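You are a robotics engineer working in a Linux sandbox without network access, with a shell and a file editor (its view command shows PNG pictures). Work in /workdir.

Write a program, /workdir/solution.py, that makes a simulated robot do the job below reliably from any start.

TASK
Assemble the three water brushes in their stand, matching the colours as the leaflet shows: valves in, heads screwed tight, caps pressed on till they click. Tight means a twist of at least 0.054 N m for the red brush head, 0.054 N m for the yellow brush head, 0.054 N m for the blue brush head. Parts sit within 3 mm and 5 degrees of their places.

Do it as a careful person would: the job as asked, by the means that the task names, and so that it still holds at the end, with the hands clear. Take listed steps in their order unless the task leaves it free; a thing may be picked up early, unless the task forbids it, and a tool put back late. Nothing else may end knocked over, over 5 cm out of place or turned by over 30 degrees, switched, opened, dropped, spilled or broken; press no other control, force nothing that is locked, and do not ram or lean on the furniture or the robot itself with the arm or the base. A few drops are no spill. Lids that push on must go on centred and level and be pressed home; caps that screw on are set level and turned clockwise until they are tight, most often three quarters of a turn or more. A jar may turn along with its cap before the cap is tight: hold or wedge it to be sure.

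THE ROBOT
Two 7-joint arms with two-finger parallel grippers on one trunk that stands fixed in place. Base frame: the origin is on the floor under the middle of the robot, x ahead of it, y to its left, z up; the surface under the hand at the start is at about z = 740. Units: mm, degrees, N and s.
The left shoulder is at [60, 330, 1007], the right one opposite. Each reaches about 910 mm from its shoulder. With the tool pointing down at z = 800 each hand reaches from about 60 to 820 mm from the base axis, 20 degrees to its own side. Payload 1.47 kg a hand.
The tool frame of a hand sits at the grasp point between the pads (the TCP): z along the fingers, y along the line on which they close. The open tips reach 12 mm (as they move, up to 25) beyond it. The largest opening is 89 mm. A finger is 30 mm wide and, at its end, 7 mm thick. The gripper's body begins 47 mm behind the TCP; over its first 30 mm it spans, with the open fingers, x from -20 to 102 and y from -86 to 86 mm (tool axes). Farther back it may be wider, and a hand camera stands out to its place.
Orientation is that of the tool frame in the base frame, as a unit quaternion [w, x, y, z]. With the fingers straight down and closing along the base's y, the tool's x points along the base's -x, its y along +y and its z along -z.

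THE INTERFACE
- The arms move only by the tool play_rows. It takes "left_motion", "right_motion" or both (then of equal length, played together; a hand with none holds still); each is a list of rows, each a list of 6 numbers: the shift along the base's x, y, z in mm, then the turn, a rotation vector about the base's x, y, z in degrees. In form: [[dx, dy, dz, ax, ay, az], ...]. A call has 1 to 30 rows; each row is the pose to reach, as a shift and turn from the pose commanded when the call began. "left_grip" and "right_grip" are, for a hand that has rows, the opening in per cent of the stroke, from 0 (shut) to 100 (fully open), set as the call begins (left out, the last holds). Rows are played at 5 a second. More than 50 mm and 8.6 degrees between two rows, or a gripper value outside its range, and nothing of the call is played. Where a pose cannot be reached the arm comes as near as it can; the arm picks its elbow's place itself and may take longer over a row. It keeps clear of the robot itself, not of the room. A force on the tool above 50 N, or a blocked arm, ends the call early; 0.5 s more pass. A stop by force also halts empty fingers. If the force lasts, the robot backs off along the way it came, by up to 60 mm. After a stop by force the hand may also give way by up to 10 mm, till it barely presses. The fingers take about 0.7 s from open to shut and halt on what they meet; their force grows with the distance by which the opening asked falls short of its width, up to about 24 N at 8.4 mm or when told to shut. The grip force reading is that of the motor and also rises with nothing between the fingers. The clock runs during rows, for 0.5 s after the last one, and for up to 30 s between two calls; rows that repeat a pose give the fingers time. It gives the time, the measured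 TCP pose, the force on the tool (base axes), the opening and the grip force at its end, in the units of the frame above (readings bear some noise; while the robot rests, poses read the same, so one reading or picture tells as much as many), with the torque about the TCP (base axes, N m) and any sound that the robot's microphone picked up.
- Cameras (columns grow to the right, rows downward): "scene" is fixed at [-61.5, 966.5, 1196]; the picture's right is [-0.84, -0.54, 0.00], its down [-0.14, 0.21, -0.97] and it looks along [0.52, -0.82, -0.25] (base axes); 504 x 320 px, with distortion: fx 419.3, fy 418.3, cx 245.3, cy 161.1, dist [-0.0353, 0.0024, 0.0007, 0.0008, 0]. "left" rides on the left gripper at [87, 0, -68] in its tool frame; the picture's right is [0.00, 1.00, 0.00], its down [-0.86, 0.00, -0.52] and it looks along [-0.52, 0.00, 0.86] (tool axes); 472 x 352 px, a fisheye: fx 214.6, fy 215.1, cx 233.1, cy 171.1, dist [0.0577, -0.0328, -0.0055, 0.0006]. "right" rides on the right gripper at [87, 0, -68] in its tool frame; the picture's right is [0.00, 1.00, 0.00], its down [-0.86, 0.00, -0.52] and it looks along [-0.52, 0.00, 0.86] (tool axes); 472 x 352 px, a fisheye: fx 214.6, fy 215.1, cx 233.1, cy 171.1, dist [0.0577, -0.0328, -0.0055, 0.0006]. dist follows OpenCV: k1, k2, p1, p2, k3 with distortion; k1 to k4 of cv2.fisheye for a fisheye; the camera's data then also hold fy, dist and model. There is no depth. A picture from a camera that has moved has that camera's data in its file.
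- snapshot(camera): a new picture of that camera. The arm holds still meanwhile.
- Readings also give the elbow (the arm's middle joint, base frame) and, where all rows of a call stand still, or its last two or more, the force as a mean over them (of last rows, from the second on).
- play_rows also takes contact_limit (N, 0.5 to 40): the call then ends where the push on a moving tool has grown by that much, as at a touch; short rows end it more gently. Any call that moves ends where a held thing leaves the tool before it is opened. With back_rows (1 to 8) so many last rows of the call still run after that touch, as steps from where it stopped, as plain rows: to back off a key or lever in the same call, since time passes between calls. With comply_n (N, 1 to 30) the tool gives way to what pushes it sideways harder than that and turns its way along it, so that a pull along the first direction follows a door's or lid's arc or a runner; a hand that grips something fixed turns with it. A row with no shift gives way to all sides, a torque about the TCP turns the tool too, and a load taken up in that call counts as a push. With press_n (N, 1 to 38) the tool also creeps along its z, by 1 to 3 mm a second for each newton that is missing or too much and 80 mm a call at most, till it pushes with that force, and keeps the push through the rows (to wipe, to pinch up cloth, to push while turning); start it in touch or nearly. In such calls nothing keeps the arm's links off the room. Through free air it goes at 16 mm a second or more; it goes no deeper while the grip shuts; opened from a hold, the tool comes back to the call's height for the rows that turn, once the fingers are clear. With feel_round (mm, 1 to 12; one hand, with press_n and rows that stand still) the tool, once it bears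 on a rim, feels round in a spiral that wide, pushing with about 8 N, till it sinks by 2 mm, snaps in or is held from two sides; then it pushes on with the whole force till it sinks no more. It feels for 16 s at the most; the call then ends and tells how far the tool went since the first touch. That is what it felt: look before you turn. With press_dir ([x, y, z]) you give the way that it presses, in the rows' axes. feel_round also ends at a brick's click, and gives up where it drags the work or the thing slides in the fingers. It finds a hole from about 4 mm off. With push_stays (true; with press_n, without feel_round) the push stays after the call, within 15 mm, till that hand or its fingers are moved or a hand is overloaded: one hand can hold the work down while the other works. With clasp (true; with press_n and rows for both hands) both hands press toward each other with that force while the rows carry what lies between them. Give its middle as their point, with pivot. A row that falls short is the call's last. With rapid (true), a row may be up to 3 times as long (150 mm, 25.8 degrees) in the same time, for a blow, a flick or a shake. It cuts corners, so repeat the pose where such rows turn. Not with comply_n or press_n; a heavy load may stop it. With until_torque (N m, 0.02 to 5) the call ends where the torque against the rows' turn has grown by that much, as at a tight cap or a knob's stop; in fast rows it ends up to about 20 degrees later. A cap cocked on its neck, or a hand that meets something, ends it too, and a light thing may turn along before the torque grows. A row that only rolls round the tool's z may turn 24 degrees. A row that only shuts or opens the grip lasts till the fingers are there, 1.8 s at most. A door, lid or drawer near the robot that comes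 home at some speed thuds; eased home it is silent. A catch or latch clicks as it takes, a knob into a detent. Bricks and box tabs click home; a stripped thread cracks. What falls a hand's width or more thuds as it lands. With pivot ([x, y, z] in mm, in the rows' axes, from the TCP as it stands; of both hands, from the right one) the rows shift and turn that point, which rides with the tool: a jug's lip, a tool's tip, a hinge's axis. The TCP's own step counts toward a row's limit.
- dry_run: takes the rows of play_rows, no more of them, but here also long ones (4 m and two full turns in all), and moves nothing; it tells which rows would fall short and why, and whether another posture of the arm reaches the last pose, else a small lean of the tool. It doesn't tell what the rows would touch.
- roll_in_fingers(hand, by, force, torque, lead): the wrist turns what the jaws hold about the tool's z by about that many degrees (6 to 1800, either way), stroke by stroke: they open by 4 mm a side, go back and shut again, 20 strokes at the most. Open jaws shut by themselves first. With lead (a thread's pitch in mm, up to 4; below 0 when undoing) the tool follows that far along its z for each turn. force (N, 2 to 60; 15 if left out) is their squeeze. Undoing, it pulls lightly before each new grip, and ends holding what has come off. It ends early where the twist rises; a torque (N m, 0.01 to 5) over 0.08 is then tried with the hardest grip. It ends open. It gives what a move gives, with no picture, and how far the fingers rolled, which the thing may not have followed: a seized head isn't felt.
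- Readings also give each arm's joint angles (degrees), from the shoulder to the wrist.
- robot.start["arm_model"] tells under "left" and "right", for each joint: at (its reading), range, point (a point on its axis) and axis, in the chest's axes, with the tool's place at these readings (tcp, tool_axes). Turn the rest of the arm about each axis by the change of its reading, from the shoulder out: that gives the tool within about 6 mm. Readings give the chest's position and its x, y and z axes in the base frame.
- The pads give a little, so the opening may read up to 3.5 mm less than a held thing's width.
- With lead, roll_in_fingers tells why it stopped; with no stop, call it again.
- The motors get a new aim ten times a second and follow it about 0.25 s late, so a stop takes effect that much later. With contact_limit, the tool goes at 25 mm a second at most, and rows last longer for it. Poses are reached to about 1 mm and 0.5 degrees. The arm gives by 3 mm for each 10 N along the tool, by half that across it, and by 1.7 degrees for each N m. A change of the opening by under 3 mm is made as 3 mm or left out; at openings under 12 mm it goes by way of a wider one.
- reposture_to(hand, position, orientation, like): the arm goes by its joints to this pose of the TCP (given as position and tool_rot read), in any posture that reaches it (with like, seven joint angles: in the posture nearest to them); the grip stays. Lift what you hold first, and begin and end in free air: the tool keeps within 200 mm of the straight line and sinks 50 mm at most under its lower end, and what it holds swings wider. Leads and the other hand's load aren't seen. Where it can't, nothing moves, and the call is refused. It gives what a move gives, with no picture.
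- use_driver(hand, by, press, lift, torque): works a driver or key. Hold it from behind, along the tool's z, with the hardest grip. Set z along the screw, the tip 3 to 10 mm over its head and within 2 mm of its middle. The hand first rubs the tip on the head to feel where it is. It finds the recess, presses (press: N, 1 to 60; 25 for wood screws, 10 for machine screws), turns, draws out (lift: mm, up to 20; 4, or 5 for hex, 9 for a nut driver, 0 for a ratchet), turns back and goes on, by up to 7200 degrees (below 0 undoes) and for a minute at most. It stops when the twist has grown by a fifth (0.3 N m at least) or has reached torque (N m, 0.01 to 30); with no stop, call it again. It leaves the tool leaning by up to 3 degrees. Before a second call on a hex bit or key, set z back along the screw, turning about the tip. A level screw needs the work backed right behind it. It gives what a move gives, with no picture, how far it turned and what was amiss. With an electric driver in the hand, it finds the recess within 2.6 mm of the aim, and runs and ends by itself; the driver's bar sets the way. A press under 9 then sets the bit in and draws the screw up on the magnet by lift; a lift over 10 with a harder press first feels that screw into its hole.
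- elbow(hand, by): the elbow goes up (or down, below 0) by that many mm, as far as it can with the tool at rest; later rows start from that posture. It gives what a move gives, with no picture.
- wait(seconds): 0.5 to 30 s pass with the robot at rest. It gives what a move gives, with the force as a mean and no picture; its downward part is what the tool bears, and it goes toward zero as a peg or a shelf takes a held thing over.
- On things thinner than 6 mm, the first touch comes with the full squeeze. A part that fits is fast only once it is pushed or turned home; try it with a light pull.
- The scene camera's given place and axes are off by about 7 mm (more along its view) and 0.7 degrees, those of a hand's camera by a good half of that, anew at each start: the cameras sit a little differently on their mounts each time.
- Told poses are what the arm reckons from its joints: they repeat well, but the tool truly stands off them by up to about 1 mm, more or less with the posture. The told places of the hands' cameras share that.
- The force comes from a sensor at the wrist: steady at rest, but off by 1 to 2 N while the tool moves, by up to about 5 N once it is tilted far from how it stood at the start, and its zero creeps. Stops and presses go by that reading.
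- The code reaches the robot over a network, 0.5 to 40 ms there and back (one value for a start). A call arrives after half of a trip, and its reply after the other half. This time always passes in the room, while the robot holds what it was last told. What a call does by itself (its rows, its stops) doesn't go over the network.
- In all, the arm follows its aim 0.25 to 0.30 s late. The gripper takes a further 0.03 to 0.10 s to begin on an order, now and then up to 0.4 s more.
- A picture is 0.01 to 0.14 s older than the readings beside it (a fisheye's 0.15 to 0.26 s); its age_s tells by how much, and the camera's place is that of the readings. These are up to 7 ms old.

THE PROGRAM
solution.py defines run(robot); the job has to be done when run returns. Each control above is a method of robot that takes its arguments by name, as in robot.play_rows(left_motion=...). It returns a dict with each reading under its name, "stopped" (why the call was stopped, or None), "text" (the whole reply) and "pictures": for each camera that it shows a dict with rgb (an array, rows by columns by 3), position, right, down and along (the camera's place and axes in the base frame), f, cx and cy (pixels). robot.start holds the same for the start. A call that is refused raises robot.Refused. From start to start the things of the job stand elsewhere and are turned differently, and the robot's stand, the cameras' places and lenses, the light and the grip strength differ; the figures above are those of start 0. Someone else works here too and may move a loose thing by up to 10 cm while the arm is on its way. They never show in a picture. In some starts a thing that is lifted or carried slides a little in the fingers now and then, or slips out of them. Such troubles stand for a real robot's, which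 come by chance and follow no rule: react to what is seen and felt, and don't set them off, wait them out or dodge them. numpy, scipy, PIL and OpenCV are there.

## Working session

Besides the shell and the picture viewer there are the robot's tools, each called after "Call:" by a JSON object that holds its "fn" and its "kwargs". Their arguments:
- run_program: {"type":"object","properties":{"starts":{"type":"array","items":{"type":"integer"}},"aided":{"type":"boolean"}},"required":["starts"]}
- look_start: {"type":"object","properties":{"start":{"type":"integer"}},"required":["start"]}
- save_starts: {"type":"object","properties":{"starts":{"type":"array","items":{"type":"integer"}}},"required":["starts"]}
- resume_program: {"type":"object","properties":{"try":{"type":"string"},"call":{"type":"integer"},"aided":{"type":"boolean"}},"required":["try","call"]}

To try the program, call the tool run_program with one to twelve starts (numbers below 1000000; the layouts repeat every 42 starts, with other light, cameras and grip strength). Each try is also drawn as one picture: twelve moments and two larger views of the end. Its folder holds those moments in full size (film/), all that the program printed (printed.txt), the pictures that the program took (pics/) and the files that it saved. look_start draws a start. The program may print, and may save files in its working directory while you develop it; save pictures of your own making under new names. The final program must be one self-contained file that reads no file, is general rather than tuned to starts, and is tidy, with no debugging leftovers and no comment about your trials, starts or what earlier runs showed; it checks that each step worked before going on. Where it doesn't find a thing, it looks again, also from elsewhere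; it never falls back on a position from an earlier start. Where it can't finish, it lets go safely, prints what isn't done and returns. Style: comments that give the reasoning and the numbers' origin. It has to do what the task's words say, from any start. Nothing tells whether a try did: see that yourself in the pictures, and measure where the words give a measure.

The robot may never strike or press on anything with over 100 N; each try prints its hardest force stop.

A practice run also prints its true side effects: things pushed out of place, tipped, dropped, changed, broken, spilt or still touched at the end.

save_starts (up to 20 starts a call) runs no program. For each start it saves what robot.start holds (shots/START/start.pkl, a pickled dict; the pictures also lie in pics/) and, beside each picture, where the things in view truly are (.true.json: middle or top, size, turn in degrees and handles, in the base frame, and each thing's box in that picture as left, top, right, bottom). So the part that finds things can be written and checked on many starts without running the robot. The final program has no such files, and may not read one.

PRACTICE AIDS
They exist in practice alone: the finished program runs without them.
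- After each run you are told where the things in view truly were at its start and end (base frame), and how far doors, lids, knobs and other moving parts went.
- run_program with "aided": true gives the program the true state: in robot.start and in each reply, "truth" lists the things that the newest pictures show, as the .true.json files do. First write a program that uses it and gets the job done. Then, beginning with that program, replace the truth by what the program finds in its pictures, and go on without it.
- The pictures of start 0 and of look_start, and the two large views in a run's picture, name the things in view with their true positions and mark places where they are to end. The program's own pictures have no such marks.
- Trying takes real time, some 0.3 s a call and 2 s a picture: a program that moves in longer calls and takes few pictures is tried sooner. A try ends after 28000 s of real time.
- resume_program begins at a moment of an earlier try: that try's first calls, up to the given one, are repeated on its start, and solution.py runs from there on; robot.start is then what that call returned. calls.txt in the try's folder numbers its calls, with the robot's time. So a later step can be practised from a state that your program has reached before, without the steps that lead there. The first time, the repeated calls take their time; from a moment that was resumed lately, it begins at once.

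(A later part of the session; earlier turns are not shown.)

Call:
{"fn": "run_program", "kwargs": {"starts": [6,9,26,27,29,32,33,34,36,37,38,40], "aided": true}}

```text
start 6: the program ran to its end; ended at 1624 s after 942 calls; force stops 0; side effects: none; picture: runs/025_start6/film.png
truly, at the start (base frame, mm): water brush stand middle [675.0, 47.0, 758.0], turned -160.0 degrees; red water brush barrel middle [669.0, 225.0, 768.0], turned -110.0 degrees; yellow water brush barrel middle [712.0, 341.0, 768.0], turned -110.0 degrees; blue water brush barrel middle [690.0, 283.0, 768.0], turned -110.0 degrees; flow valve middle [736.0, 191.0, 760.0], turned 171.0 degrees; red brush head middle [693.0, -276.0, 759.0], turned -41.0 degrees; red brush cap middle [732.0, -121.0, 759.0], turned -45.0 degrees; yellow brush head middle [640.0, -143.0, 759.0], turned -53.0 degrees; yellow brush cap middle [667.0, -213.0, 759.0], turned -41.0 degrees; blue brush head middle [738.0, -170.0, 759.0], turned -66.0 degrees; blue brush cap middle [917.0, -199.0, 750.0], turned 4.0 degrees; water brush parts board middle [717.0, 273.0, 751.0], turned -110.0 degrees
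truly, at the end (base frame, mm): water brush stand middle [675.0, 47.0, 758.0], turned -160.0 degrees; red water brush barrel middle [729.0, 62.0, 799.0], turned -162.0 degrees; yellow water brush barrel middle [676.0, 43.0, 799.0], turned -163.0 degrees; blue water brush barrel middle [624.0, 24.0, 799.0], turned -163.0 degrees; red brush head middle [729.0, 62.0, 867.0], turned -115.0 degrees; red brush cap middle [729.0, 62.0, 890.0], turned -111.0 degrees; yellow brush head middle [676.0, 43.0, 868.0], turned -164.0 degrees; yellow brush cap middle [676.0, 43.0, 890.0], turned -149.0 degrees; blue brush head middle [624.0, 24.0, 870.0], turned -114.0 degrees; red painting shirt middle [662.0, -487.0, 762.0], its own corners (two of the hem, then the upper outer ends) [[642.0, -529.0, 741.0], [676.0, -494.0, 762.0], [595.0, -571.0, 743.0], [736.0, -519.0, 741.0]], the middle of its top edge [584.0, -387.0, 744.0], 24% lying open
12 fast; clock 1624.1 real 2650 cpu 230

start 9: the program ran to its end; ended at 1322 s after 790 calls; force stops 0; side effects: none; picture: runs/025_start9/film.png
truly, at the start (base frame, mm): water brush stand middle [646.0, -3.0, 758.0], turned 178.0 degrees; red water brush barrel middle [614.0, 230.0, 768.0], turned -93.0 degrees; flow valve middle [751.0, 446.0, 746.0], turned -4.0 degrees; yellow water brush barrel middle [622.0, 354.0, 768.0], turned -93.0 degrees; flow valve middle [690.0, 318.0, 760.0], turned 178.0 degrees; blue water brush barrel middle [618.0, 292.0, 768.0], turned -93.0 degrees; flow valve middle [705.0, 179.0, 751.0], turned 88.0 degrees; red brush head middle [759.0, -110.0, 758.0], turned 42.0 degrees; red brush cap middle [591.0, -90.0, 759.0], turned 81.0 degrees; yellow brush head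 middle [605.0, -374.0, 750.0], turned 82.0 degrees; yellow brush cap middle [589.0, -186.0, 759.0], turned 22.0 degrees; blue brush head middle [792.0, -23.0, 750.0], turned -131.0 degrees; blue brush cap middle [709.0, -350.0, 750.0], turned -63.0 degrees; water brush parts board middle [685.0, -180.0, 748.0], turned -90.0 degrees; water brush parts board middle [647.0, 291.0, 751.0], turned -93.0 degrees
truly, at the end (base frame, mm): water brush stand middle [646.0, -3.0, 758.0], turned 178.0 degrees; red water brush barrel middle [702.0, -9.0, 799.0], turned 177.0 degrees; flow valve middle [590.0, -5.0, 851.0], turned -49.0 degrees; yellow water brush barrel middle [646.0, -7.0, 799.0], turned 176.0 degrees; flow valve middle [701.0, -9.0, 851.0], turned 159.0 degrees; blue water brush barrel middle [590.0, -5.0, 799.0], turned 176.0 degrees; flow valve middle [646.0, -7.0, 851.0], turned 0.0 degrees; red brush head middle [702.0, -9.0, 867.0], turned -99.0 degrees; red brush cap middle [702.0, -9.0, 890.0], turned -125.0 degrees; yellow brush head middle [646.0, -7.0, 868.0], turned 74.0 degrees; yellow brush cap middle [646.0, -7.0, 890.0], turned -135.0 degrees; blue brush head middle [590.0, -5.0, 870.0], turned -157.0 degrees; blue brush cap middle [590.0, -5.0, 890.0], turned 136.0 degrees; red painting shirt middle [612.0, -487.0, 762.0], its own corners (two of the hem, then the upper outer ends) [[592.0, -529.0, 741.0], [627.0, -494.0, 762.0], [546.0, -571.0, 743.0], [687.0, -519.0, 741.0]], the middle of its top edge [534.0, -387.0, 744.0], 24% lying open; water brush parts board middle [647.0, 291.0, 751.0], turned -93.0 degrees
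12 fast; clock 1322.5 real 2456 cpu 184

start 26: the program ran to its end; ended at 1279 s after 753 calls; force stops 0; side effects: none; picture: runs/025_start26/film.png
truly, at the start (base frame, mm): water brush stand middle [555.0, 3.0, 758.0], turned -133.0 degrees; red water brush barrel middle [578.0, 226.0, 768.0], turned -110.0 degrees; flow valve middle [686.0, 293.0, 760.0], turned -21.0 degrees; yellow water brush barrel middle [619.0, 342.0, 768.0], turned -110.0 degrees; flow valve middle [528.0, 308.0, 751.0], turned -136.0 degrees; blue water brush barrel middle [599.0, 284.0, 768.0], turned -110.0 degrees; flow valve middle [645.0, 178.0, 760.0], turned 148.0 degrees; red brush head middle [627.0, -281.0, 758.0], turned 65.0 degrees; red brush cap middle [562.0, -128.0, 758.0], turned -1.0 degrees; yellow brush head middle [638.0, -383.0, 750.0], turned 97.0 degrees; yellow brush cap middle [727.0, -153.0, 759.0], turned 7.0 degrees; blue brush head middle [759.0, -225.0, 749.0], turned -11.0 degrees; blue brush cap middle [541.0, -309.0, 759.0], turned -59.0 degrees; water brush parts board middle [635.0, -230.0, 748.0], turned -90.0 degrees; water brush parts board middle [626.0, 274.0, 751.0], turned -110.0 degrees
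truly, at the end (base frame, mm): water brush stand middle [555.0, 3.0, 758.0], turned -133.0 degrees; red water brush barrel middle [596.0, 42.0, 799.0], turned -135.0 degrees; yellow water brush barrel middle [558.0, 1.0, 799.0], turned -134.0 degrees; blue water brush barrel middle [520.0, -40.0, 799.0], turned -135.0 degrees; red brush head middle [596.0, 42.0, 867.0], turned 136.0 degrees; red brush cap middle [596.0, 42.0, 890.0], turned 136.0 degrees; yellow brush head middle [558.0, 1.0, 868.0], turned 5.0 degrees; yellow brush cap middle [558.0, 1.0, 890.0], turned -16.0 degrees; blue brush head middle [520.0, -40.0, 870.0], turned -109.0 degrees; blue brush cap middle [520.0, -40.0, 890.0], turned -121.0 degrees; red painting shirt middle [562.0, -537.0, 762.0], its own corners (two of the hem, then the upper outer ends) [[542.0, -579.0, 741.0], [577.0, -544.0, 762.0], [496.0, -621.0, 743.0], [637.0, -569.0, 741.0]], the middle of its top edge [484.0, -437.0, 744.0], 24% lying open; water brush parts board middle [626.0, 274.0, 751.0], turned -110.0 degrees
12 fast; clock 1278.7 real 2293 cpu 212

start 27: the program ran to its end; ended at 1193 s after 690 calls; force stops 0; side effects: none; picture: runs/025_start27/film.png
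truly, at the start (base frame, mm): water brush stand middle [602.0, 63.0, 758.0], turned -21.0 degrees; red water brush barrel middle [641.0, 211.0, 768.0], turned -92.0 degrees; flow valve middle [711.0, 190.0, 760.0], turned 10.0 degrees; yellow water brush barrel middle [646.0, 335.0, 768.0], turned -92.0 degrees; flow valve middle [773.0, 296.0, 760.0], turned -173.0 degrees; blue water brush barrel middle [644.0, 273.0, 768.0], turned -92.0 degrees; flow valve middle [672.0, 178.0, 760.0], turned 100.0 degrees; red brush head middle [617.0, -222.0, 759.0], turned -63.0 degrees; red brush cap middle [670.0, -214.0, 759.0], turned -97.0 degrees; yellow brush head middle [773.0, -255.0, 758.0], turned 122.0 degrees; yellow brush cap middle [741.0, -266.0, 759.0], turned 101.0 degrees; blue brush head middle [779.0, -159.0, 759.0], turned 123.0 degrees; blue brush cap middle [693.0, -261.0, 759.0], turned 138.0 degrees; water brush parts board middle [673.0, 272.0, 751.0], turned -92.0 degrees; red painting shirt middle [612.0, -487.0, 762.0], its own corners (two of the hem, then the upper outer ends) [[592.0, -529.0, 741.0], [627.0, -494.0, 762.0], [546.0, -571.0, 743.0], [687.0, -519.0, 741.0]], the middle of its top edge [534.0, -387.0, 744.0], 24% lying open
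truly, at the end (base frame, mm): water brush stand middle [602.0, 63.0, 758.0], turned -21.0 degrees; red water brush barrel middle [551.0, 87.0, 799.0], turned 157.0 degrees; yellow water brush barrel middle [603.0, 67.0, 799.0], turned 158.0 degrees; blue water brush barrel middle [655.0, 47.0, 799.0], turned 157.0 degrees; yellow brush head middle [603.0, 67.0, 868.0], turned -114.0 degrees; yellow brush cap middle [603.0, 67.0, 890.0], turned -118.0 degrees; blue brush head middle [655.0, 47.0, 870.0], turned -117.0 degrees; blue brush cap middle [655.0, 47.0, 890.0], turned -121.0 degrees; red painting shirt middle [612.0, -487.0, 762.0], its own corners (two of the hem, then the upper outer ends) [[592.0, -529.0, 741.0], [627.0, -494.0, 762.0], [546.0, -571.0, 743.0], [687.0, -519.0, 741.0]], the middle of its top edge [534.0, -387.0, 744.0], 24% lying open
12 fast; clock 1192.6 real 2045 cpu 180

start 29: the program ran to its end; ended at 1205 s after 695 calls; force stops 0; side effects: none; picture: runs/025_start29/film.png
truly, at the start (base frame, mm): water brush stand middle [574.0, 93.0, 758.0], turned 179.0 degrees; red water brush barrel middle [663.0, 222.0, 768.0], turned -84.0 degrees; yellow water brush barrel middle [650.0, 345.0, 768.0], turned -84.0 degrees; flow valve middle [652.0, 252.0, 760.0], turned -67.0 degrees; blue water brush barrel middle [656.0, 284.0, 768.0], turned -84.0 degrees; red brush head middle [689.0, -139.0, 758.0], turned 48.0 degrees; red brush cap middle [644.0, -289.0, 756.0], turned -136.0 degrees; yellow brush head middle [596.0, -235.0, 759.0], turned 20.0 degrees; yellow brush cap middle [691.0, -190.0, 759.0], turned 155.0 degrees; blue brush head middle [545.0, -128.0, 750.0], turned -148.0 degrees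; blue brush cap middle [740.0, -209.0, 759.0], turned 48.0 degrees; water brush parts board middle [685.0, 287.0, 751.0], turned -84.0 degrees; red painting shirt middle [612.0, -487.0, 762.0], its own corners (two of the hem, then the upper outer ends) [[592.0, -529.0, 741.0], [627.0, -494.0, 762.0], [546.0, -571.0, 743.0], [687.0, -519.0, 741.0]], the middle of its top edge [534.0, -387.0, 744.0], 24% lying open
truly, at the end (base frame, mm): water brush stand middle [574.0, 93.0, 758.0], turned 179.0 degrees; red water brush barrel middle [630.0, 88.0, 799.0], turned 177.0 degrees; yellow water brush barrel middle [574.0, 89.0, 799.0], turned 177.0 degrees; blue water brush barrel middle [518.0, 89.0, 799.0], turned 178.0 degrees; red brush head middle [630.0, 88.0, 867.0], turned -80.0 degrees; red brush cap middle [630.0, 88.0, 890.0], turned -134.0 degrees; yellow brush head middle [574.0, 89.0, 868.0], turned -136.0 degrees; yellow brush cap middle [574.0, 89.0, 890.0], turned -110.0 degrees; blue brush head middle [518.0, 89.0, 870.0], turned 31.0 degrees; blue brush cap middle [518.0, 89.0, 890.0], turned -133.0 degrees; red painting shirt middle [612.0, -487.0, 762.0], its own corners (two of the hem, then the upper outer ends) [[592.0, -529.0, 741.0], [627.0, -494.0, 762.0], [546.0, -571.0, 743.0], [687.0, -519.0, 741.0]], the middle of its top edge [534.0, -387.0, 744.0], 24% lying open; water brush parts board middle [685.0, 287.0, 751.0], turned -84.0 degrees
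12 fast; clock 1204.8 real 2091 cpu 170

start 32: the program ran to its end; ended at 1132 s after 662 calls; force stops 0; side effects: none; picture: runs/025_start32/film.png
truly, at the start (base frame, mm): water brush stand middle [521.0, -27.0, 758.0], turned -140.0 degrees; red water brush barrel middle [606.0, 118.0, 768.0], turned -90.0 degrees; flow valve middle [575.0, 287.0, 751.0], turned 130.0 degrees; yellow water brush barrel middle [606.0, 242.0, 768.0], turned -90.0 degrees; flow valve middle [666.0, 212.0, 760.0], turned 3.0 degrees; blue water brush barrel middle [606.0, 180.0, 768.0], turned -90.0 degrees; flow valve middle [729.0, 104.0, 760.0], turned -128.0 degrees; red brush head middle [535.0, -372.0, 759.0], turned -159.0 degrees; red brush cap middle [652.0, -216.0, 759.0], turned -78.0 degrees; yellow brush head middle [644.0, -254.0, 759.0], turned 59.0 degrees; yellow brush cap middle [657.0, -423.0, 750.0], turned -103.0 degrees; blue brush head middle [573.0, -244.0, 759.0], turned -70.0 degrees; blue brush cap middle [575.0, -328.0, 759.0], turned -60.0 degrees; water brush parts board middle [635.0, -280.0, 748.0], turned -90.0 degrees; water brush parts board middle [635.0, 180.0, 751.0], turned -90.0 degrees; red painting shirt middle [562.0, -587.0, 762.0], its own corners (two of the hem, then the upper outer ends) [[542.0, -629.0, 741.0], [577.0, -594.0, 762.0], [496.0, -671.0, 743.0], [637.0, -619.0, 741.0]], the middle of its top edge [484.0, -487.0, 744.0], 24% lying open
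truly, at the end (base frame, mm): water brush stand middle [521.0, -27.0, 758.0], turned -140.0 degrees; red water brush barrel middle [566.0, 6.0, 799.0], turned -141.0 degrees; flow valve middle [523.0, -30.0, 851.0], turned 139.0 degrees; yellow water brush barrel middle [523.0, -30.0, 799.0], turned -142.0 degrees; flow valve middle [567.0, 6.0, 851.0], turned -36.0 degrees; blue water brush barrel middle [480.0, -66.0, 799.0], turned -142.0 degrees; flow valve middle [480.0, -66.0, 851.0], turned -166.0 degrees; red brush head middle [566.0, 6.0, 867.0], turned 136.0 degrees; red brush cap middle [566.0, 6.0, 890.0], turned 159.0 degrees; yellow brush head middle [523.0, -30.0, 868.0], turned 151.0 degrees; yellow brush cap middle [523.0, -30.0, 890.0], turned -15.0 degrees; blue brush head middle [480.0, -66.0, 870.0], turned -121.0 degrees; blue brush cap middle [480.0, -66.0, 890.0], turned -109.0 degrees; red painting shirt middle [562.0, -587.0, 762.0], its own corners (two of the hem, then the upper outer ends) [[542.0, -629.0, 741.0], [577.0, -594.0, 762.0], [496.0, -671.0, 743.0], [637.0, -619.0, 741.0]], the middle of its top edge [484.0, -487.0, 744.0], 24% lying open; water brush parts board middle [635.0, -280.0, 748.0], turned -90.0 degrees
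12 fast; clock 1131.7 real 2036 cpu 179

start 33: the program ran to its end; ended at 1127 s after 657 calls; force stops 0; side effects: none; picture: runs/025_start33/film.png
truly, at the start (base frame, mm): water brush stand middle [570.0, -10.0, 758.0], turned -90.0 degrees; red water brush barrel middle [555.0, 207.0, 768.0], turned -100.0 degrees; flow valve middle [639.0, 106.0, 746.0], turned 171.0 degrees; yellow water brush barrel middle [577.0, 330.0, 768.0], turned -100.0 degrees; blue water brush barrel middle [566.0, 269.0, 768.0], turned -100.0 degrees; flow valve middle [684.0, 219.0, 760.0], turned 82.0 degrees; red brush head middle [622.0, -302.0, 758.0], turned -174.0 degrees; red brush cap middle [628.0, -164.0, 759.0], turned 4.0 degrees; yellow brush head middle [673.0, -278.0, 759.0], turned -46.0 degrees; yellow brush cap middle [453.0, -117.0, 750.0], turned 142.0 degrees; blue brush head middle [639.0, -116.0, 752.0], turned 11.0 degrees; blue brush cap middle [721.0, -199.0, 759.0], turned 161.0 degrees; water brush parts board middle [635.0, -230.0, 748.0], turned -90.0 degrees
truly, at the end (base frame, mm): water brush stand middle [570.0, -10.0, 758.0], turned -90.0 degrees; red water brush barrel middle [573.0, 46.0, 799.0], turned -92.0 degrees; flow valve middle [574.0, -10.0, 851.0], turned 47.0 degrees; yellow water brush barrel middle [574.0, -10.0, 799.0], turned -91.0 degrees; flow valve middle [573.0, 46.0, 851.0], turned 75.0 degrees; blue water brush barrel middle [574.0, -66.0, 799.0], turned -92.0 degrees; flow valve middle [574.0, -66.0, 851.0], turned 47.0 degrees; red brush head middle [573.0, 46.0, 867.0], turned -135.0 degrees; red brush cap middle [573.0, 46.0, 890.0], turned -17.0 degrees; yellow brush head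 middle [574.0, -10.0, 868.0], turned -155.0 degrees; yellow brush cap middle [574.0, -10.0, 890.0], turned 34.0 degrees; blue brush head middle [574.0, -66.0, 870.0], turned 178.0 degrees; blue brush cap middle [574.0, -66.0, 890.0], turned -120.0 degrees; red painting shirt middle [562.0, -537.0, 762.0], its own corners (two of the hem, then the upper outer ends) [[542.0, -579.0, 741.0], [577.0, -544.0, 762.0], [496.0, -621.0, 743.0], [637.0, -569.0, 741.0]], the middle of its top edge [484.0, -437.0, 744.0], 24% lying open; water brush parts board middle [594.0, 264.0, 751.0], turned -100.0 degrees
12 fast; clock 1127.0 real 2037 cpu 176

start 34: the program ran to its end; ended at 1093 s after 633 calls; force stops 0; side effects: none; picture: runs/025_start34/film.png
truly, at the start (base frame, mm): water brush stand middle [606.0, 1.0, 758.0], turned 29.0 degrees; red water brush barrel middle [560.0, 167.0, 768.0], turned -96.0 degrees; flow valve middle [694.0, 320.0, 751.0], turned 21.0 degrees; yellow water brush barrel middle [574.0, 290.0, 768.0], turned -96.0 degrees; flow valve middle [651.0, 276.0, 760.0], turned 81.0 degrees; blue water brush barrel middle [567.0, 228.0, 768.0], turned -96.0 degrees; flow valve middle [627.0, 330.0, 751.0], turned -156.0 degrees; red brush head middle [532.0, -147.0, 759.0], turned 144.0 degrees; red brush cap middle [722.0, -185.0, 759.0], turned -100.0 degrees; yellow brush head middle [630.0, -207.0, 759.0], turned 58.0 degrees; yellow brush cap middle [550.0, -305.0, 759.0], turned 115.0 degrees; blue brush head middle [724.0, -241.0, 759.0], turned -10.0 degrees; blue brush cap middle [633.0, -290.0, 759.0], turned 89.0 degrees; water brush parts board middle [635.0, -230.0, 748.0], turned -90.0 degrees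; water brush parts board middle [596.0, 225.0, 751.0], turned -96.0 degrees
truly, at the end (base frame, mm): water brush stand middle [606.0, 1.0, 758.0], turned 29.0 degrees; red water brush barrel middle [555.0, -23.0, 799.0], turned -153.0 degrees; yellow water brush barrel middle [604.0, 4.0, 799.0], turned -154.0 degrees; blue water brush barrel middle [653.0, 32.0, 799.0], turned -153.0 degrees; red brush head middle [555.0, -23.0, 867.0], turned -138.0 degrees; red brush cap middle [555.0, -23.0, 890.0], turned -172.0 degrees; yellow brush head middle [604.0, 4.0, 868.0], turned -95.0 degrees; yellow brush cap middle [604.0, 4.0, 891.0], turned -168.0 degrees; blue brush head middle [653.0, 32.0, 870.0], turned -79.0 degrees; blue brush cap middle [653.0, 32.0, 890.0], turned -90.0 degrees; red painting shirt middle [562.0, -537.0, 762.0], its own corners (two of the hem, then the upper outer ends) [[542.0, -579.0, 741.0], [577.0, -544.0, 762.0], [496.0, -621.0, 743.0], [637.0, -569.0, 741.0]], the middle of its top edge [484.0, -437.0, 744.0], 24% lying open; water brush parts board middle [596.0, 225.0, 751.0], turned -96.0 degrees
12 fast; clock 1092.8 real 1883 cpu 159

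start 36: the program ran to its end; ended at 1230 s after 726 calls; force stops 0; side effects: none; picture: runs/025_start36/film.png
truly, at the start (base frame, mm): water brush stand middle [578.0, -40.0, 758.0], turned -63.0 degrees; red water brush barrel middle [616.0, 129.0, 768.0], turned -91.0 degrees; flow valve middle [698.0, 162.0, 760.0], turned -10.0 degrees; yellow water brush barrel middle [619.0, 253.0, 768.0], turned -91.0 degrees; flow valve middle [769.0, 266.0, 746.0], turned -87.0 degrees; blue water brush barrel middle [618.0, 191.0, 768.0], turned -91.0 degrees; flow valve middle [638.0, 287.0, 760.0], turned -57.0 degrees; red brush head middle [605.0, -322.0, 758.0], turned -30.0 degrees; red brush cap middle [683.0, -333.0, 759.0], turned -92.0 degrees; yellow brush head middle [658.0, -234.0, 758.0], turned -172.0 degrees; yellow brush cap middle [700.0, -416.0, 750.0], turned -85.0 degrees; blue brush head middle [693.0, -198.0, 759.0], turned -120.0 degrees; blue brush cap middle [747.0, -336.0, 759.0], turned -145.0 degrees; red painting shirt middle [612.0, -587.0, 762.0], its own corners (two of the hem, then the upper outer ends) [[592.0, -629.0, 741.0], [627.0, -594.0, 762.0], [546.0, -671.0, 743.0], [687.0, -619.0, 741.0]], the middle of its top edge [534.0, -487.0, 744.0], 24% lying open
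truly, at the end (base frame, mm): water brush stand middle [578.0, -40.0, 758.0], turned -63.0 degrees; red water brush barrel middle [557.0, 12.0, 799.0], turned -65.0 degrees; flow valve middle [582.0, -38.0, 851.0], turned 72.0 degrees; yellow water brush barrel middle [582.0, -38.0, 799.0], turned -66.0 degrees; flow valve middle [607.0, -88.0, 851.0], turned 60.0 degrees; blue water brush barrel middle [607.0, -88.0, 799.0], turned -63.0 degrees; flow valve middle [556.0, 12.0, 851.0], turned -18.0 degrees; red brush head middle [557.0, 12.0, 867.0], turned -172.0 degrees; red brush cap middle [557.0, 12.0, 890.0], turned -160.0 degrees; yellow brush head middle [582.0, -38.0, 868.0], turned -99.0 degrees; yellow brush cap middle [582.0, -38.0, 891.0], turned 36.0 degrees; blue brush head middle [607.0, -88.0, 870.0], turned -160.0 degrees; blue brush cap middle [607.0, -88.0, 890.0], turned -111.0 degrees; red painting shirt middle [612.0, -587.0, 762.0], its own corners (two of the hem, then the upper outer ends) [[592.0, -629.0, 741.0], [627.0, -594.0, 762.0], [546.0, -671.0, 743.0], [687.0, -619.0, 741.0]], the middle of its top edge [534.0, -487.0, 744.0], 24% lying open; water brush parts board middle [684.0, -290.0, 748.0], turned -88.0 degrees
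12 fast; clock 1230.0 real 2125 cpu 189

start 37: the program ran to its end; ended at 1115 s after 647 calls; force stops 0; side effects: none; picture: runs/025_start37/film.png
truly, at the start (base frame, mm): water brush stand middle [595.0, 67.0, 758.0], turned -62.0 degrees; red water brush barrel middle [656.0, 218.0, 768.0], turned -90.0 degrees; flow valve middle [674.0, 184.0, 760.0], turned 75.0 degrees; yellow water brush barrel middle [656.0, 342.0, 768.0], turned -90.0 degrees; flow valve middle [730.0, 280.0, 760.0], turned -120.0 degrees; blue water brush barrel middle [656.0, 280.0, 768.0], turned -90.0 degrees; flow valve middle [735.0, 353.0, 760.0], turned 145.0 degrees; red brush head middle [674.0, -227.0, 758.0], turned 25.0 degrees; red brush cap middle [705.0, -283.0, 758.0], turned -52.0 degrees; yellow brush head middle [627.0, -89.0, 758.0], turned -106.0 degrees; yellow brush cap middle [676.0, -119.0, 759.0], turned 0.0 degrees; blue brush head middle [598.0, -268.0, 759.0], turned 1.0 degrees; blue brush cap middle [701.0, -158.0, 759.0], turned 10.0 degrees; water brush parts board middle [685.0, -180.0, 748.0], turned -90.0 degrees; water brush parts board middle [685.0, 280.0, 751.0], turned -90.0 degrees
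truly, at the end (base frame, mm): water brush stand middle [595.0, 67.0, 758.0], turned -63.0 degrees; red water brush barrel middle [573.0, 119.0, 799.0], turned -65.0 degrees; flow valve middle [599.0, 69.0, 851.0], turned 126.0 degrees; yellow water brush barrel middle [599.0, 69.0, 799.0], turned -63.0 degrees; flow valve middle [573.0, 119.0, 851.0], turned -143.0 degrees; blue water brush barrel middle [625.0, 19.0, 799.0], turned -63.0 degrees; flow valve middle [625.0, 19.0, 851.0], turned 111.0 degrees; red brush head middle [573.0, 119.0, 867.0], turned -121.0 degrees; red brush cap middle [573.0, 119.0, 891.0], turned -156.0 degrees; yellow brush head middle [599.0, 69.0, 868.0], turned -139.0 degrees; yellow brush cap middle [599.0, 69.0, 890.0], turned -168.0 degrees; blue brush head middle [625.0, 19.0, 870.0], turned -150.0 degrees; blue brush cap middle [625.0, 19.0, 890.0], turned -166.0 degrees; red painting shirt middle [612.0, -487.0, 762.0], its own corners (two of the hem, then the upper outer ends) [[592.0, -529.0, 741.0], [626.0, -494.0, 762.0], [545.0, -571.0, 743.0], [686.0, -519.0, 741.0]], the middle of its top edge [534.0, -387.0, 744.0], 24% lying open
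12 fast; clock 1115.3 real 1988 cpu 163

start 38: the program ran to its end; ended at 1278 s after 788 calls; force stops 0; side effects: none; picture: runs/025_start38/film.png
truly, at the start (base frame, mm): water brush stand middle [521.0, 7.0, 758.0], turned 83.0 degrees; red water brush barrel middle [597.0, 178.0, 768.0], turned -94.0 degrees; flow valve middle [700.0, 337.0, 751.0], turned -83.0 degrees; yellow water brush barrel middle [607.0, 302.0, 768.0], turned -94.0 degrees; flow valve middle [674.0, 136.0, 760.0], turned -44.0 degrees; blue water brush barrel middle [602.0, 240.0, 768.0], turned -94.0 degrees; flow valve middle [719.0, 154.0, 760.0], turned 5.0 degrees; red brush head middle [680.0, -100.0, 749.0], turned 115.0 degrees; red brush cap middle [554.0, -294.0, 759.0], turned 138.0 degrees; yellow brush head middle [455.0, -218.0, 750.0], turned 175.0 degrees; yellow brush cap middle [722.0, -258.0, 759.0], turned -150.0 degrees; blue brush head middle [603.0, -117.0, 752.0], turned 172.0 degrees; blue brush cap middle [653.0, -245.0, 759.0], turned 50.0 degrees; water brush parts board middle [631.0, 238.0, 751.0], turned -94.0 degrees; water brush leaflet middle [865.0, 10.0, 873.0], turned -86.0 degrees; water brush parts board middle [635.0, -230.0, 748.0], turned -90.0 degrees
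truly, at the end (base frame, mm): water brush stand middle [521.0, 7.0, 758.0], turned 83.0 degrees; red water brush barrel middle [510.0, -48.0, 799.0], turned -99.0 degrees; flow valve middle [517.0, 7.0, 851.0], turned -75.0 degrees; yellow water brush barrel middle [517.0, 7.0, 799.0], turned -99.0 degrees; flow valve middle [511.0, -48.0, 851.0], turned -97.0 degrees; blue water brush barrel middle [524.0, 63.0, 799.0], turned -99.0 degrees; flow valve middle [524.0, 63.0, 851.0], turned -19.0 degrees; red brush head middle [510.0, -48.0, 867.0], turned 42.0 degrees; red brush cap middle [511.0, -48.0, 891.0], turned -124.0 degrees; yellow brush head middle [517.0, 7.0, 868.0], turned -85.0 degrees; yellow brush cap middle [517.0, 7.0, 890.0], turned -175.0 degrees; blue brush head middle [524.0, 63.0, 870.0], turned -172.0 degrees; blue brush cap middle [524.0, 63.0, 891.0], turned -176.0 degrees; red painting shirt middle [562.0, -537.0, 762.0], its own corners (two of the hem, then the upper outer ends) [[542.0, -579.0, 741.0], [577.0, -544.0, 762.0], [496.0, -621.0, 743.0], [637.0, -569.0, 741.0]], the middle of its top edge [484.0, -437.0, 744.0], 24% lying open
12 fast; clock 1277.8 real 2273 cpu 203

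start 40: the program ran to its end; ended at 1163 s after 680 calls; force stops 0; side effects: none; picture: runs/025_start40/film.png
truly, at the start (base frame, mm): water brush stand middle [590.0, 1.0, 758.0], turned -75.0 degrees; red water brush barrel middle [612.0, 163.0, 768.0], turned -84.0 degrees; flow valve middle [482.0, 259.0, 746.0], turned -84.0 degrees; yellow water brush barrel middle [599.0, 286.0, 768.0], turned -84.0 degrees; flow valve middle [744.0, 201.0, 751.0], turned 8.0 degrees; blue water brush barrel middle [605.0, 225.0, 768.0], turned -84.0 degrees; flow valve middle [738.0, 128.0, 751.0], turned -139.0 degrees; red brush head middle [680.0, -152.0, 758.0], turned -89.0 degrees; red brush cap middle [452.0, -222.0, 750.0], turned -154.0 degrees; yellow brush head middle [580.0, -277.0, 759.0], turned -79.0 degrees; yellow brush cap middle [639.0, -234.0, 759.0], turned 87.0 degrees; blue brush head middle [642.0, -177.0, 758.0], turned 20.0 degrees; blue brush cap middle [556.0, -144.0, 759.0], turned -51.0 degrees; water brush parts board middle [636.0, -236.0, 748.0], turned -89.0 degrees; water brush parts board middle [634.0, 227.0, 751.0], turned -84.0 degrees
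truly, at the end (base frame, mm): water brush stand middle [538.0, -24.0, 758.0], turned -77.0 degrees; red water brush barrel middle [529.0, 32.0, 799.0], turned -79.0 degrees; flow valve middle [542.0, -23.0, 851.0], turned -135.0 degrees; yellow water brush barrel middle [542.0, -23.0, 799.0], turned -79.0 degrees; flow valve middle [555.0, -77.0, 851.0], turned -44.0 degrees; blue water brush barrel middle [555.0, -78.0, 799.0], turned -78.0 degrees; flow valve middle [529.0, 32.0, 851.0], turned -88.0 degrees; red brush head middle [529.0, 32.0, 867.0], turned 134.0 degrees; red brush cap middle [529.0, 32.0, 890.0], turned -49.0 degrees; yellow brush head middle [542.0, -23.0, 868.0], turned -140.0 degrees; yellow brush cap middle [542.0, -23.0, 890.0], turned -166.0 degrees; blue brush head middle [555.0, -78.0, 870.0], turned -120.0 degrees; blue brush cap middle [555.0, -78.0, 890.0], turned 178.0 degrees; red painting shirt middle [562.0, -537.0, 762.0], its own corners (two of the hem, then the upper outer ends) [[542.0, -579.0, 741.0], [577.0, -544.0, 762.0], [496.0, -621.0, 743.0], [637.0, -569.0, 741.0]], the middle of its top edge [484.0, -437.0, 744.0], 24% lying open
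12 fast; clock 1163.2 real 2049 cpu 177
```

```bash
cd /workdir; cp -r src src_025; python tools/sum.py 025; sed -n '/EXAMINE blue cap/,$p' runs/025_start6/trace.txt | grep -v "pic \|^ \[" | cut -c1-230 | head -60
```

```text
6: 144 LAY; 507 valve isn't between fingers; 591 LAY; 1379 SHOVE x4; 1506 fingers find no hold on blue cap; 1539 LAY; 1610 All three brushes are assembled.; 1610 END 1624.1 real 2650 cpu 230
9: 137 LAY; 919 SHOVE x2; 1310 All three brushes are assembled.; 1310 END 1322.5 real 2456 cpu 184
26: 501 red head MISS; 569 blue head isn't between fingers; 1265 All three brushes are assembled.; 1265 END 1278.7 real 2293 cpu 212
27: 375 valve MISS; 1179 All three brushes are assembled.; 1179 END 1192.6 real 2045 cpu 180
29: 392 LAY x2; 1191 All three brushes are assembled.; 1191 END 1204.8 real 2091 cpu 170
32: 395 fingers met something on their way down to valve; 1120 All three brushes are assembled.; 1120 END 1131.7 real 2036 cpu 179
33: 1114 All three brushes are assembled.; 1114 END 1127.0 real 2037 cpu 176
34: 1079 All three brushes are assembled.; 1079 END 1092.8 real 1883 cpu 159
36: 381 valve MISS; 516 LAY; 1187 hopoff; 1187 right arm took another posture than one that was checked; 1217 All three brushes are assembled.; 1217 END 1230.0 real 2125 cpu 189
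37: 1102 All three brushes are assembled.; 1102 END 1115.3 real 1988 cpu 163
38: 197 hopoff; 197 outofreach; 197 hopoff x4; 197 outofreach x2; 216 hopoff x4; 216 left hand was held up on its way; 216 outofreach x2; 218 hopoff; 218 left hand was held up on its way; 218 outofreach x2; 220 hopoff; 220 left hand was held up on its way; 220 LAY; 1265 All three brushes are assembled.; 1265 END 1277.8 real 2273 cpu 203
40: 39 calib left False [-5.76  1.39 -4.32] [ 0.    0.   -1.01]; 1150 All three brushes are assembled.; 1150 END 1163.2 real 2049 cpu 177
EXAMINE blue cap right t=1358.5 [ 918. -197.  748.]
   examined blue cap [ 916.8 -198.8  750. ] [ 0.08 -1.   -0.  ] err [-0.2  0.2 -0. ] tilt 90/90
SHOVE blue cap right t=1379.7 (array([ 921.26, -194.06,  779.77]), array([ 0.82,  0.13, -0.56]), array([ 0.25, -0.95,  0.16]), array([-0.94, -0.34,  0.  ]))
     come_down fit 0.93 [ 914.4 -173.8  750. ]
     touch shove lim 4 at [ 910.2 -197.4  782.1] short [26.6 10.1  2.4] F [2.4 0.1 0.4] w 0.0
EXAMINE blue cap right t=1402.3 [ 906. -202.  750.]
   examined blue cap [ 911.8 -199.4  749.9] [ 0.07 -1.   -0.  ] err [-0.2  0.6 -0.1] tilt 90/90
SHOVE blue cap right t=1416.3 (array([ 923.06, -194.28,  776.95]), array([ 0.82,  0.13, -0.56]), array([-0.44, -0.5 , -0.75]), array([-0.83, -0.56,  0.  ]))
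     come_down fit 0.80 [ 909.6 -174.6  749.8]
     touch shove lim 4 at [ 895.7 -213.3  779.5] short [5.8 3.3 2.6] F [ 2.2 -0.3 -0.2] w 0.0
EXAMINE blue cap right t=1437.0 [ 884. -218.  750.]
   examined blue cap [ 897.7 -203.2  749.4] [ 0.08 -1.    0.  ] err [-0.3  0.8 -0.6] tilt 90/90
SHOVE blue cap right t=1451.3 (array([ 912.95, -194.16,  770.18]), array([ 0.73,  0.11, -0.67]), array([ 0.28, -0.95,  0.15]), array([-0.94, -0.34,  0.  ]))
     come_down fit 0.96 [ 894.7 -178.8  749.5]
     touch shove lim 4 at [ 894.7 -199.9  773.8] short [19.4  7.9  3.7] F [ 2.1 -0.3  0. ] w 0.0
EXAMINE blue cap right t=1471.4 [ 879. -209.  749.]
   examined blue cap [ 883.1 -205.2  749.6] [ 0.07 -1.   -0.  ] err [ 0.1  0.8 -0.4] tilt 90/90
SHOVE blue cap right t=1486.3 (array([ 904.59, -199.51,  765.42]), array([ 0.73,  0.11, -0.67]), array([-0.62, -0.28, -0.73]), array([-0.94, -0.33,  0.  ]))
     come_down fit 0.77 [ 881.5 -179.8  749.7]
     touch shove lim 4 at [ 893.5 -202.2  768.5] short [26.7 10.4  3.1] F [ 2.3 -0.2 -0.8] w 0.0
  snap 9 t=1506.0 the fingers find no hold on the blue cap
the fingers find no hold on the blue cap
EXAMINE blue cap right t=1506.0 [ 872. -208.  750.]
   examined blue cap [ 879.7 -205.9  749.1] [ 0.08 -1.    0.  ] err [-0.3  0.1 -0.9] tilt 90/90
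PICK blue cap right t=1520.8 pitch 90 side 1 tip [-2.33 24.5 ] open 58 merit 0.51 tilt 30
     come_down fit 0.95 [ 877.4 -181.3  748.6]
   picked w 48.9
LAY blue cap t=1539.8
     touch lay_down lim 2 at [ 419.9 -152.   768.3] short [-0.1  0.3  5.2] F [0.4 1.1 1.6] w 48.9
EXAMINE blue cap right t=1554.8 [ 420. -160.  750.]
   examined blue cap [ 420.1 -159.2  749.4] [-1.  0. -0.] err [ 0.1  0.8 -0.6] tilt 90/90
PICK blue cap right t=1565.1 pitch 70 side 1 tip [-1.5 28. ] open 28.0 merit 1.27 tilt 20
     come_down fit 0.73 [ 444.9 -160.2  749.5]
   picked w 19.7
PUT blue cap blue t=1579.4
     held 0.58 [-0.   1.3 -0.6] 0.2 err [-0.4  0.9 -1. ] tilt 0/0
     sight_brush fit 1.00 [675.6  44.9 776. ]
     brush 0.70 [623.1  25.2 850. ]
     held 0.54 [ 0.  -0.1  0.1] 0.4 err [-0.7  0.6 -0.9] tilt 0/0
     sight_brush fit 1.00 [675.6  45.1 776. ]
     brush 0.73 [623.   25.3 850. ]
   home [603.3  17.9 901.7]
     touch feel_in lim 3 at [603.8  18.4 902.7] short [0.5 0.5 6.1] F [ 1.9 -0.7 -2. ] w 19.7
   in True
PRESS cap blue t=1603.8
     sight_brush fit 0.99 [676.3  43.9 776. ]
     brush 0.68 [622.9  24.3 850. ]
   over right [623.6  25.1 938.3] lean 0 [('barrel', [624.0, 24.0, 799.0], 0), ('head', [624.0, 24.0, 870.0], 0), ('cap', [624.0, 24.0, 891.0], 0)]
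     touch press lim 2 at [624.1  25.5 939.6] short [0.5 0.4 6.4] F [0.1 0.4 1.2] w 0.0
     > play_rows 1618.8 heard: snap | stopped in row 16 (right hand): touch
     touch press lim 14 at [624.3  25.1 938.5] short [ 0.7  0.  15.3] F [-0.1  0.5  1.8] w 0.0
All three brushes are assembled.
END 1624.1 real 2650 cpu 230
```

View /workdir/runs/025_start6/film.png

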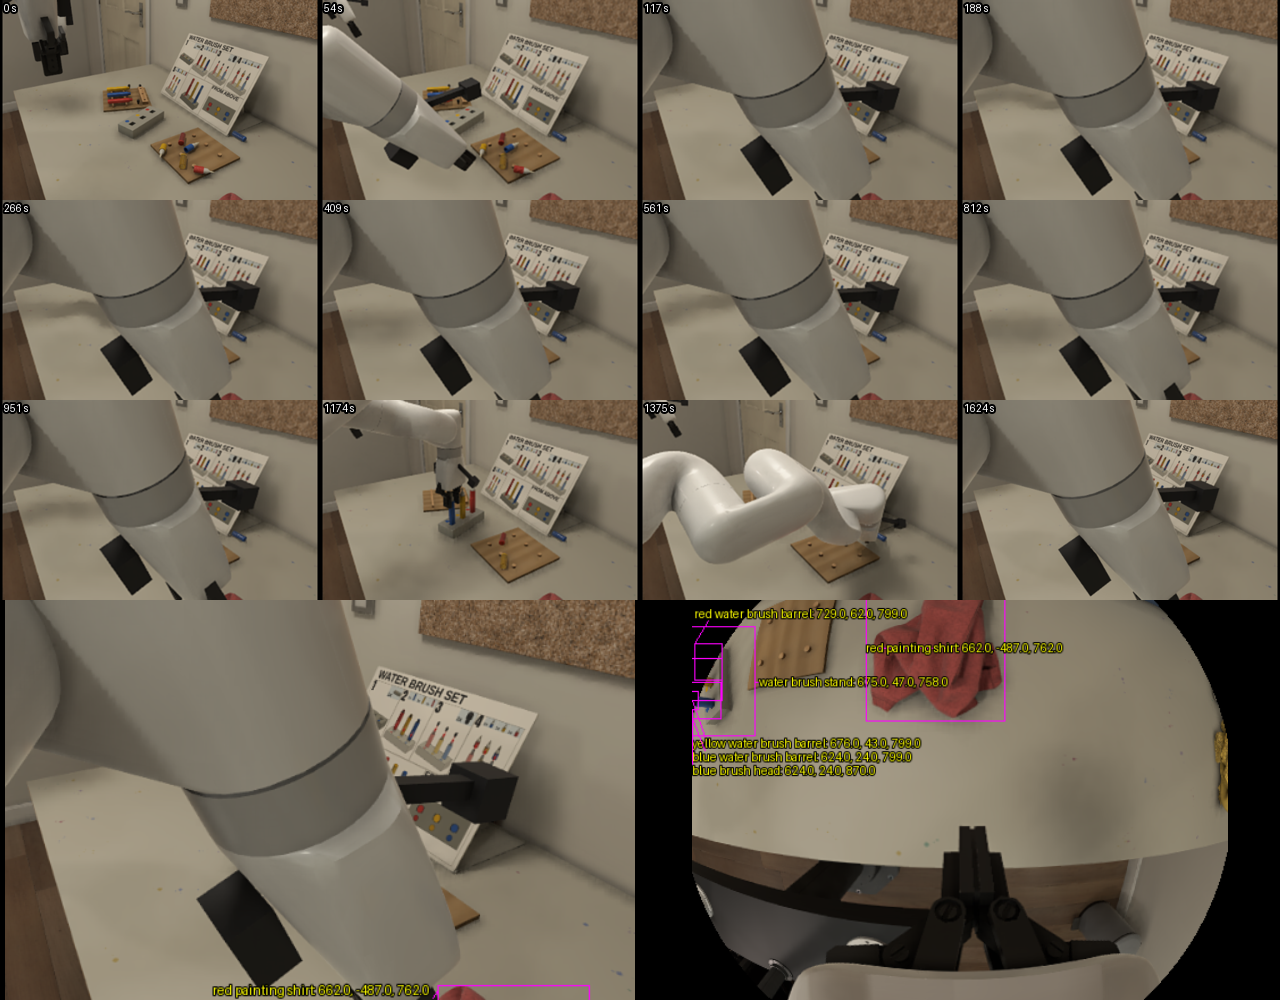

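```bash
cd /workdir && awk '/t=18[0-9]\./,/t=25[0-9]\./' runs/025_start38/trace.txt | cut -c1-330 | head -64; grep -B3 -A3 "hop off" runs/025_start36/trace.txt | cut -c1-260
```

```text
  pic 20 examine t=180.3
  pic 21 examine t=184.6
   examined yellow barrel [606.7 301.6 768. ] [ 1.   -0.08  0.  ] err [-0.3 -0.4 -0. ] tilt 90/90
PICK yellow barrel left t=184.6 pitch 70 side 1 tip [-4.5 54. ] open 29.0 merit 1.21 tilt 20
  pic 22 pick t=188.6
     come_down fit 0.92 [555.6 305.3 768.1]
   picked w 20.0
PUT yellow barrel yellow t=197.0
     > hop off [138.  61. -83. 135. 136.   2. -63.] [139.  65. -82. 135. 142.   1. -64.] [137.  60. -85. 132. 165.  -2. -94.]
     > play_rows 213.3 left hand out of reach, approached as far as the arm can: row 1 (row 1: the arm would meet the robot's body; short by 10.0 mm and 3.0 degrees)
     > hop off [137.  60. -85. 132. 165.  -2. -94.] [140.  70. -81. 135. 148.  -1. -65.] [137.  60. -85. 132. 165.  -2. -94.]
     > hop off [138.  61. -83. 135. 136.   2. -63.] [140.  70. -81. 135. 148.  -1. -65.] [137.  60. -85. 132. 165.  -2. -94.]
     > hop off [136.  55. -85. 137. 120.   7. -54.] [140.  70. -81. 135. 148.  -1. -65.] [137.  60. -85. 132. 165.  -2. -94.]
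     > hop off [132.  40. -90. 138.  93.  15. -44.] [140.  70. -81. 135. 148.  -1. -65.] [137.  60. -85. 132. 165.  -2. -94.]
     > play_rows 216.2 left hand out of reach, approached as far as the arm can: row 1 (row 1: the arm would meet the robot's body; short by 8.0 mm and 0.0 degrees)
     > play_rows 216.9 left hand out of reach, approached as far as the arm can: row 1 (row 1: the arm would meet the robot's body; short by 19.0 mm and 1.0 degrees)
  snap 0 t=216.9 the left hand was held up on its way
     > hop off [135.  63. -83. 128. 172.  -3. -99.] [134.  69. -78. 127. 158.  -4. -78.] [135.  63. -84. 128. 172.  -3. -99.]
     > hop off [136.  63. -84. 129. 172.  -3. -99.] [134.  69. -78. 127. 158.  -4. -78.] [135.  63. -84. 128. 172.  -3. -99.]
     > hop off [137.  60. -85. 132. 165.  -2. -94.] [134.  69. -78. 127. 158.  -4. -78.] [135.  63. -84. 128. 172.  -3. -99.]
     > hop off [137.  60. -85. 132. 165.  -2. -94.] [132.  77. -71. 122. 152.  -6. -61.] [135.  63. -84. 128. 172.  -3. -99.]
the left hand was held up on its way
PUT yellow barrel yellow t=216.9
     > play_rows 218.1 left hand out of reach, approached as far as the arm can: row 1 (row 1: the arm would meet the robot's body; short by 6.0 mm and 0.0 degrees)
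     > play_rows 218.9 left hand out of reach, approached as far as the arm can: row 1 (row 1: the arm would meet the robot's body; short by 14.0 mm and 1.0 degrees)
  snap 1 t=218.9 the left hand was held up on its way
     > hop off [135.  63. -84. 128. 172.  -3. -99.] [132.  77. -71. 122. 152.  -6. -61.] [135.  63. -84. 128. 172.  -3. -99.]
the left hand was held up on its way
PUT yellow barrel yellow t=218.9
     > play_rows 220.1 left hand out of reach, approached as far as the arm can: row 1 (row 1: the arm would meet the robot's body; short by 7.0 mm and 0.0 degrees)
     > play_rows 220.9 left hand out of reach, approached as far as the arm can: row 1 (row 1: the arm would meet the robot's body; short by 14.0 mm and 1.0 degrees)
  snap 2 t=220.9 the left hand was held up on its way
     > hop off [135.  63. -84. 128. 172.  -3. -99.] [132.  77. -71. 122. 152.  -6. -61.] [135.  63. -84. 128. 172.  -3. -99.]
the left hand was held up on its way
LAY yellow barrel t=220.9
     touch lay_down lim 2 at [408.4 200.7 768.8] short [-0.3  0.7  8.5] F [-0.4  0.4  0.7] w 20.0
  pic 23 survey t=244.6
  pic 24 survey t=247.5
  pic 25 survey t=253.2
   picked w 19.2
PUT blue cap blue t=1180.8
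  snap 1 t=1187.9 the right arm took another posture than the one that was checked
     > hop off [-20.  51.  16.  98. -52. -31.  17.] [-24.  52.  18. 115. -73. -72.   9.] [  2.  51. -11. 112. -60. -89.  19.]
the right arm took another posture than the one that was checked
PUT blue cap blue t=1187.9
  pic 94 put t=1192.8
```

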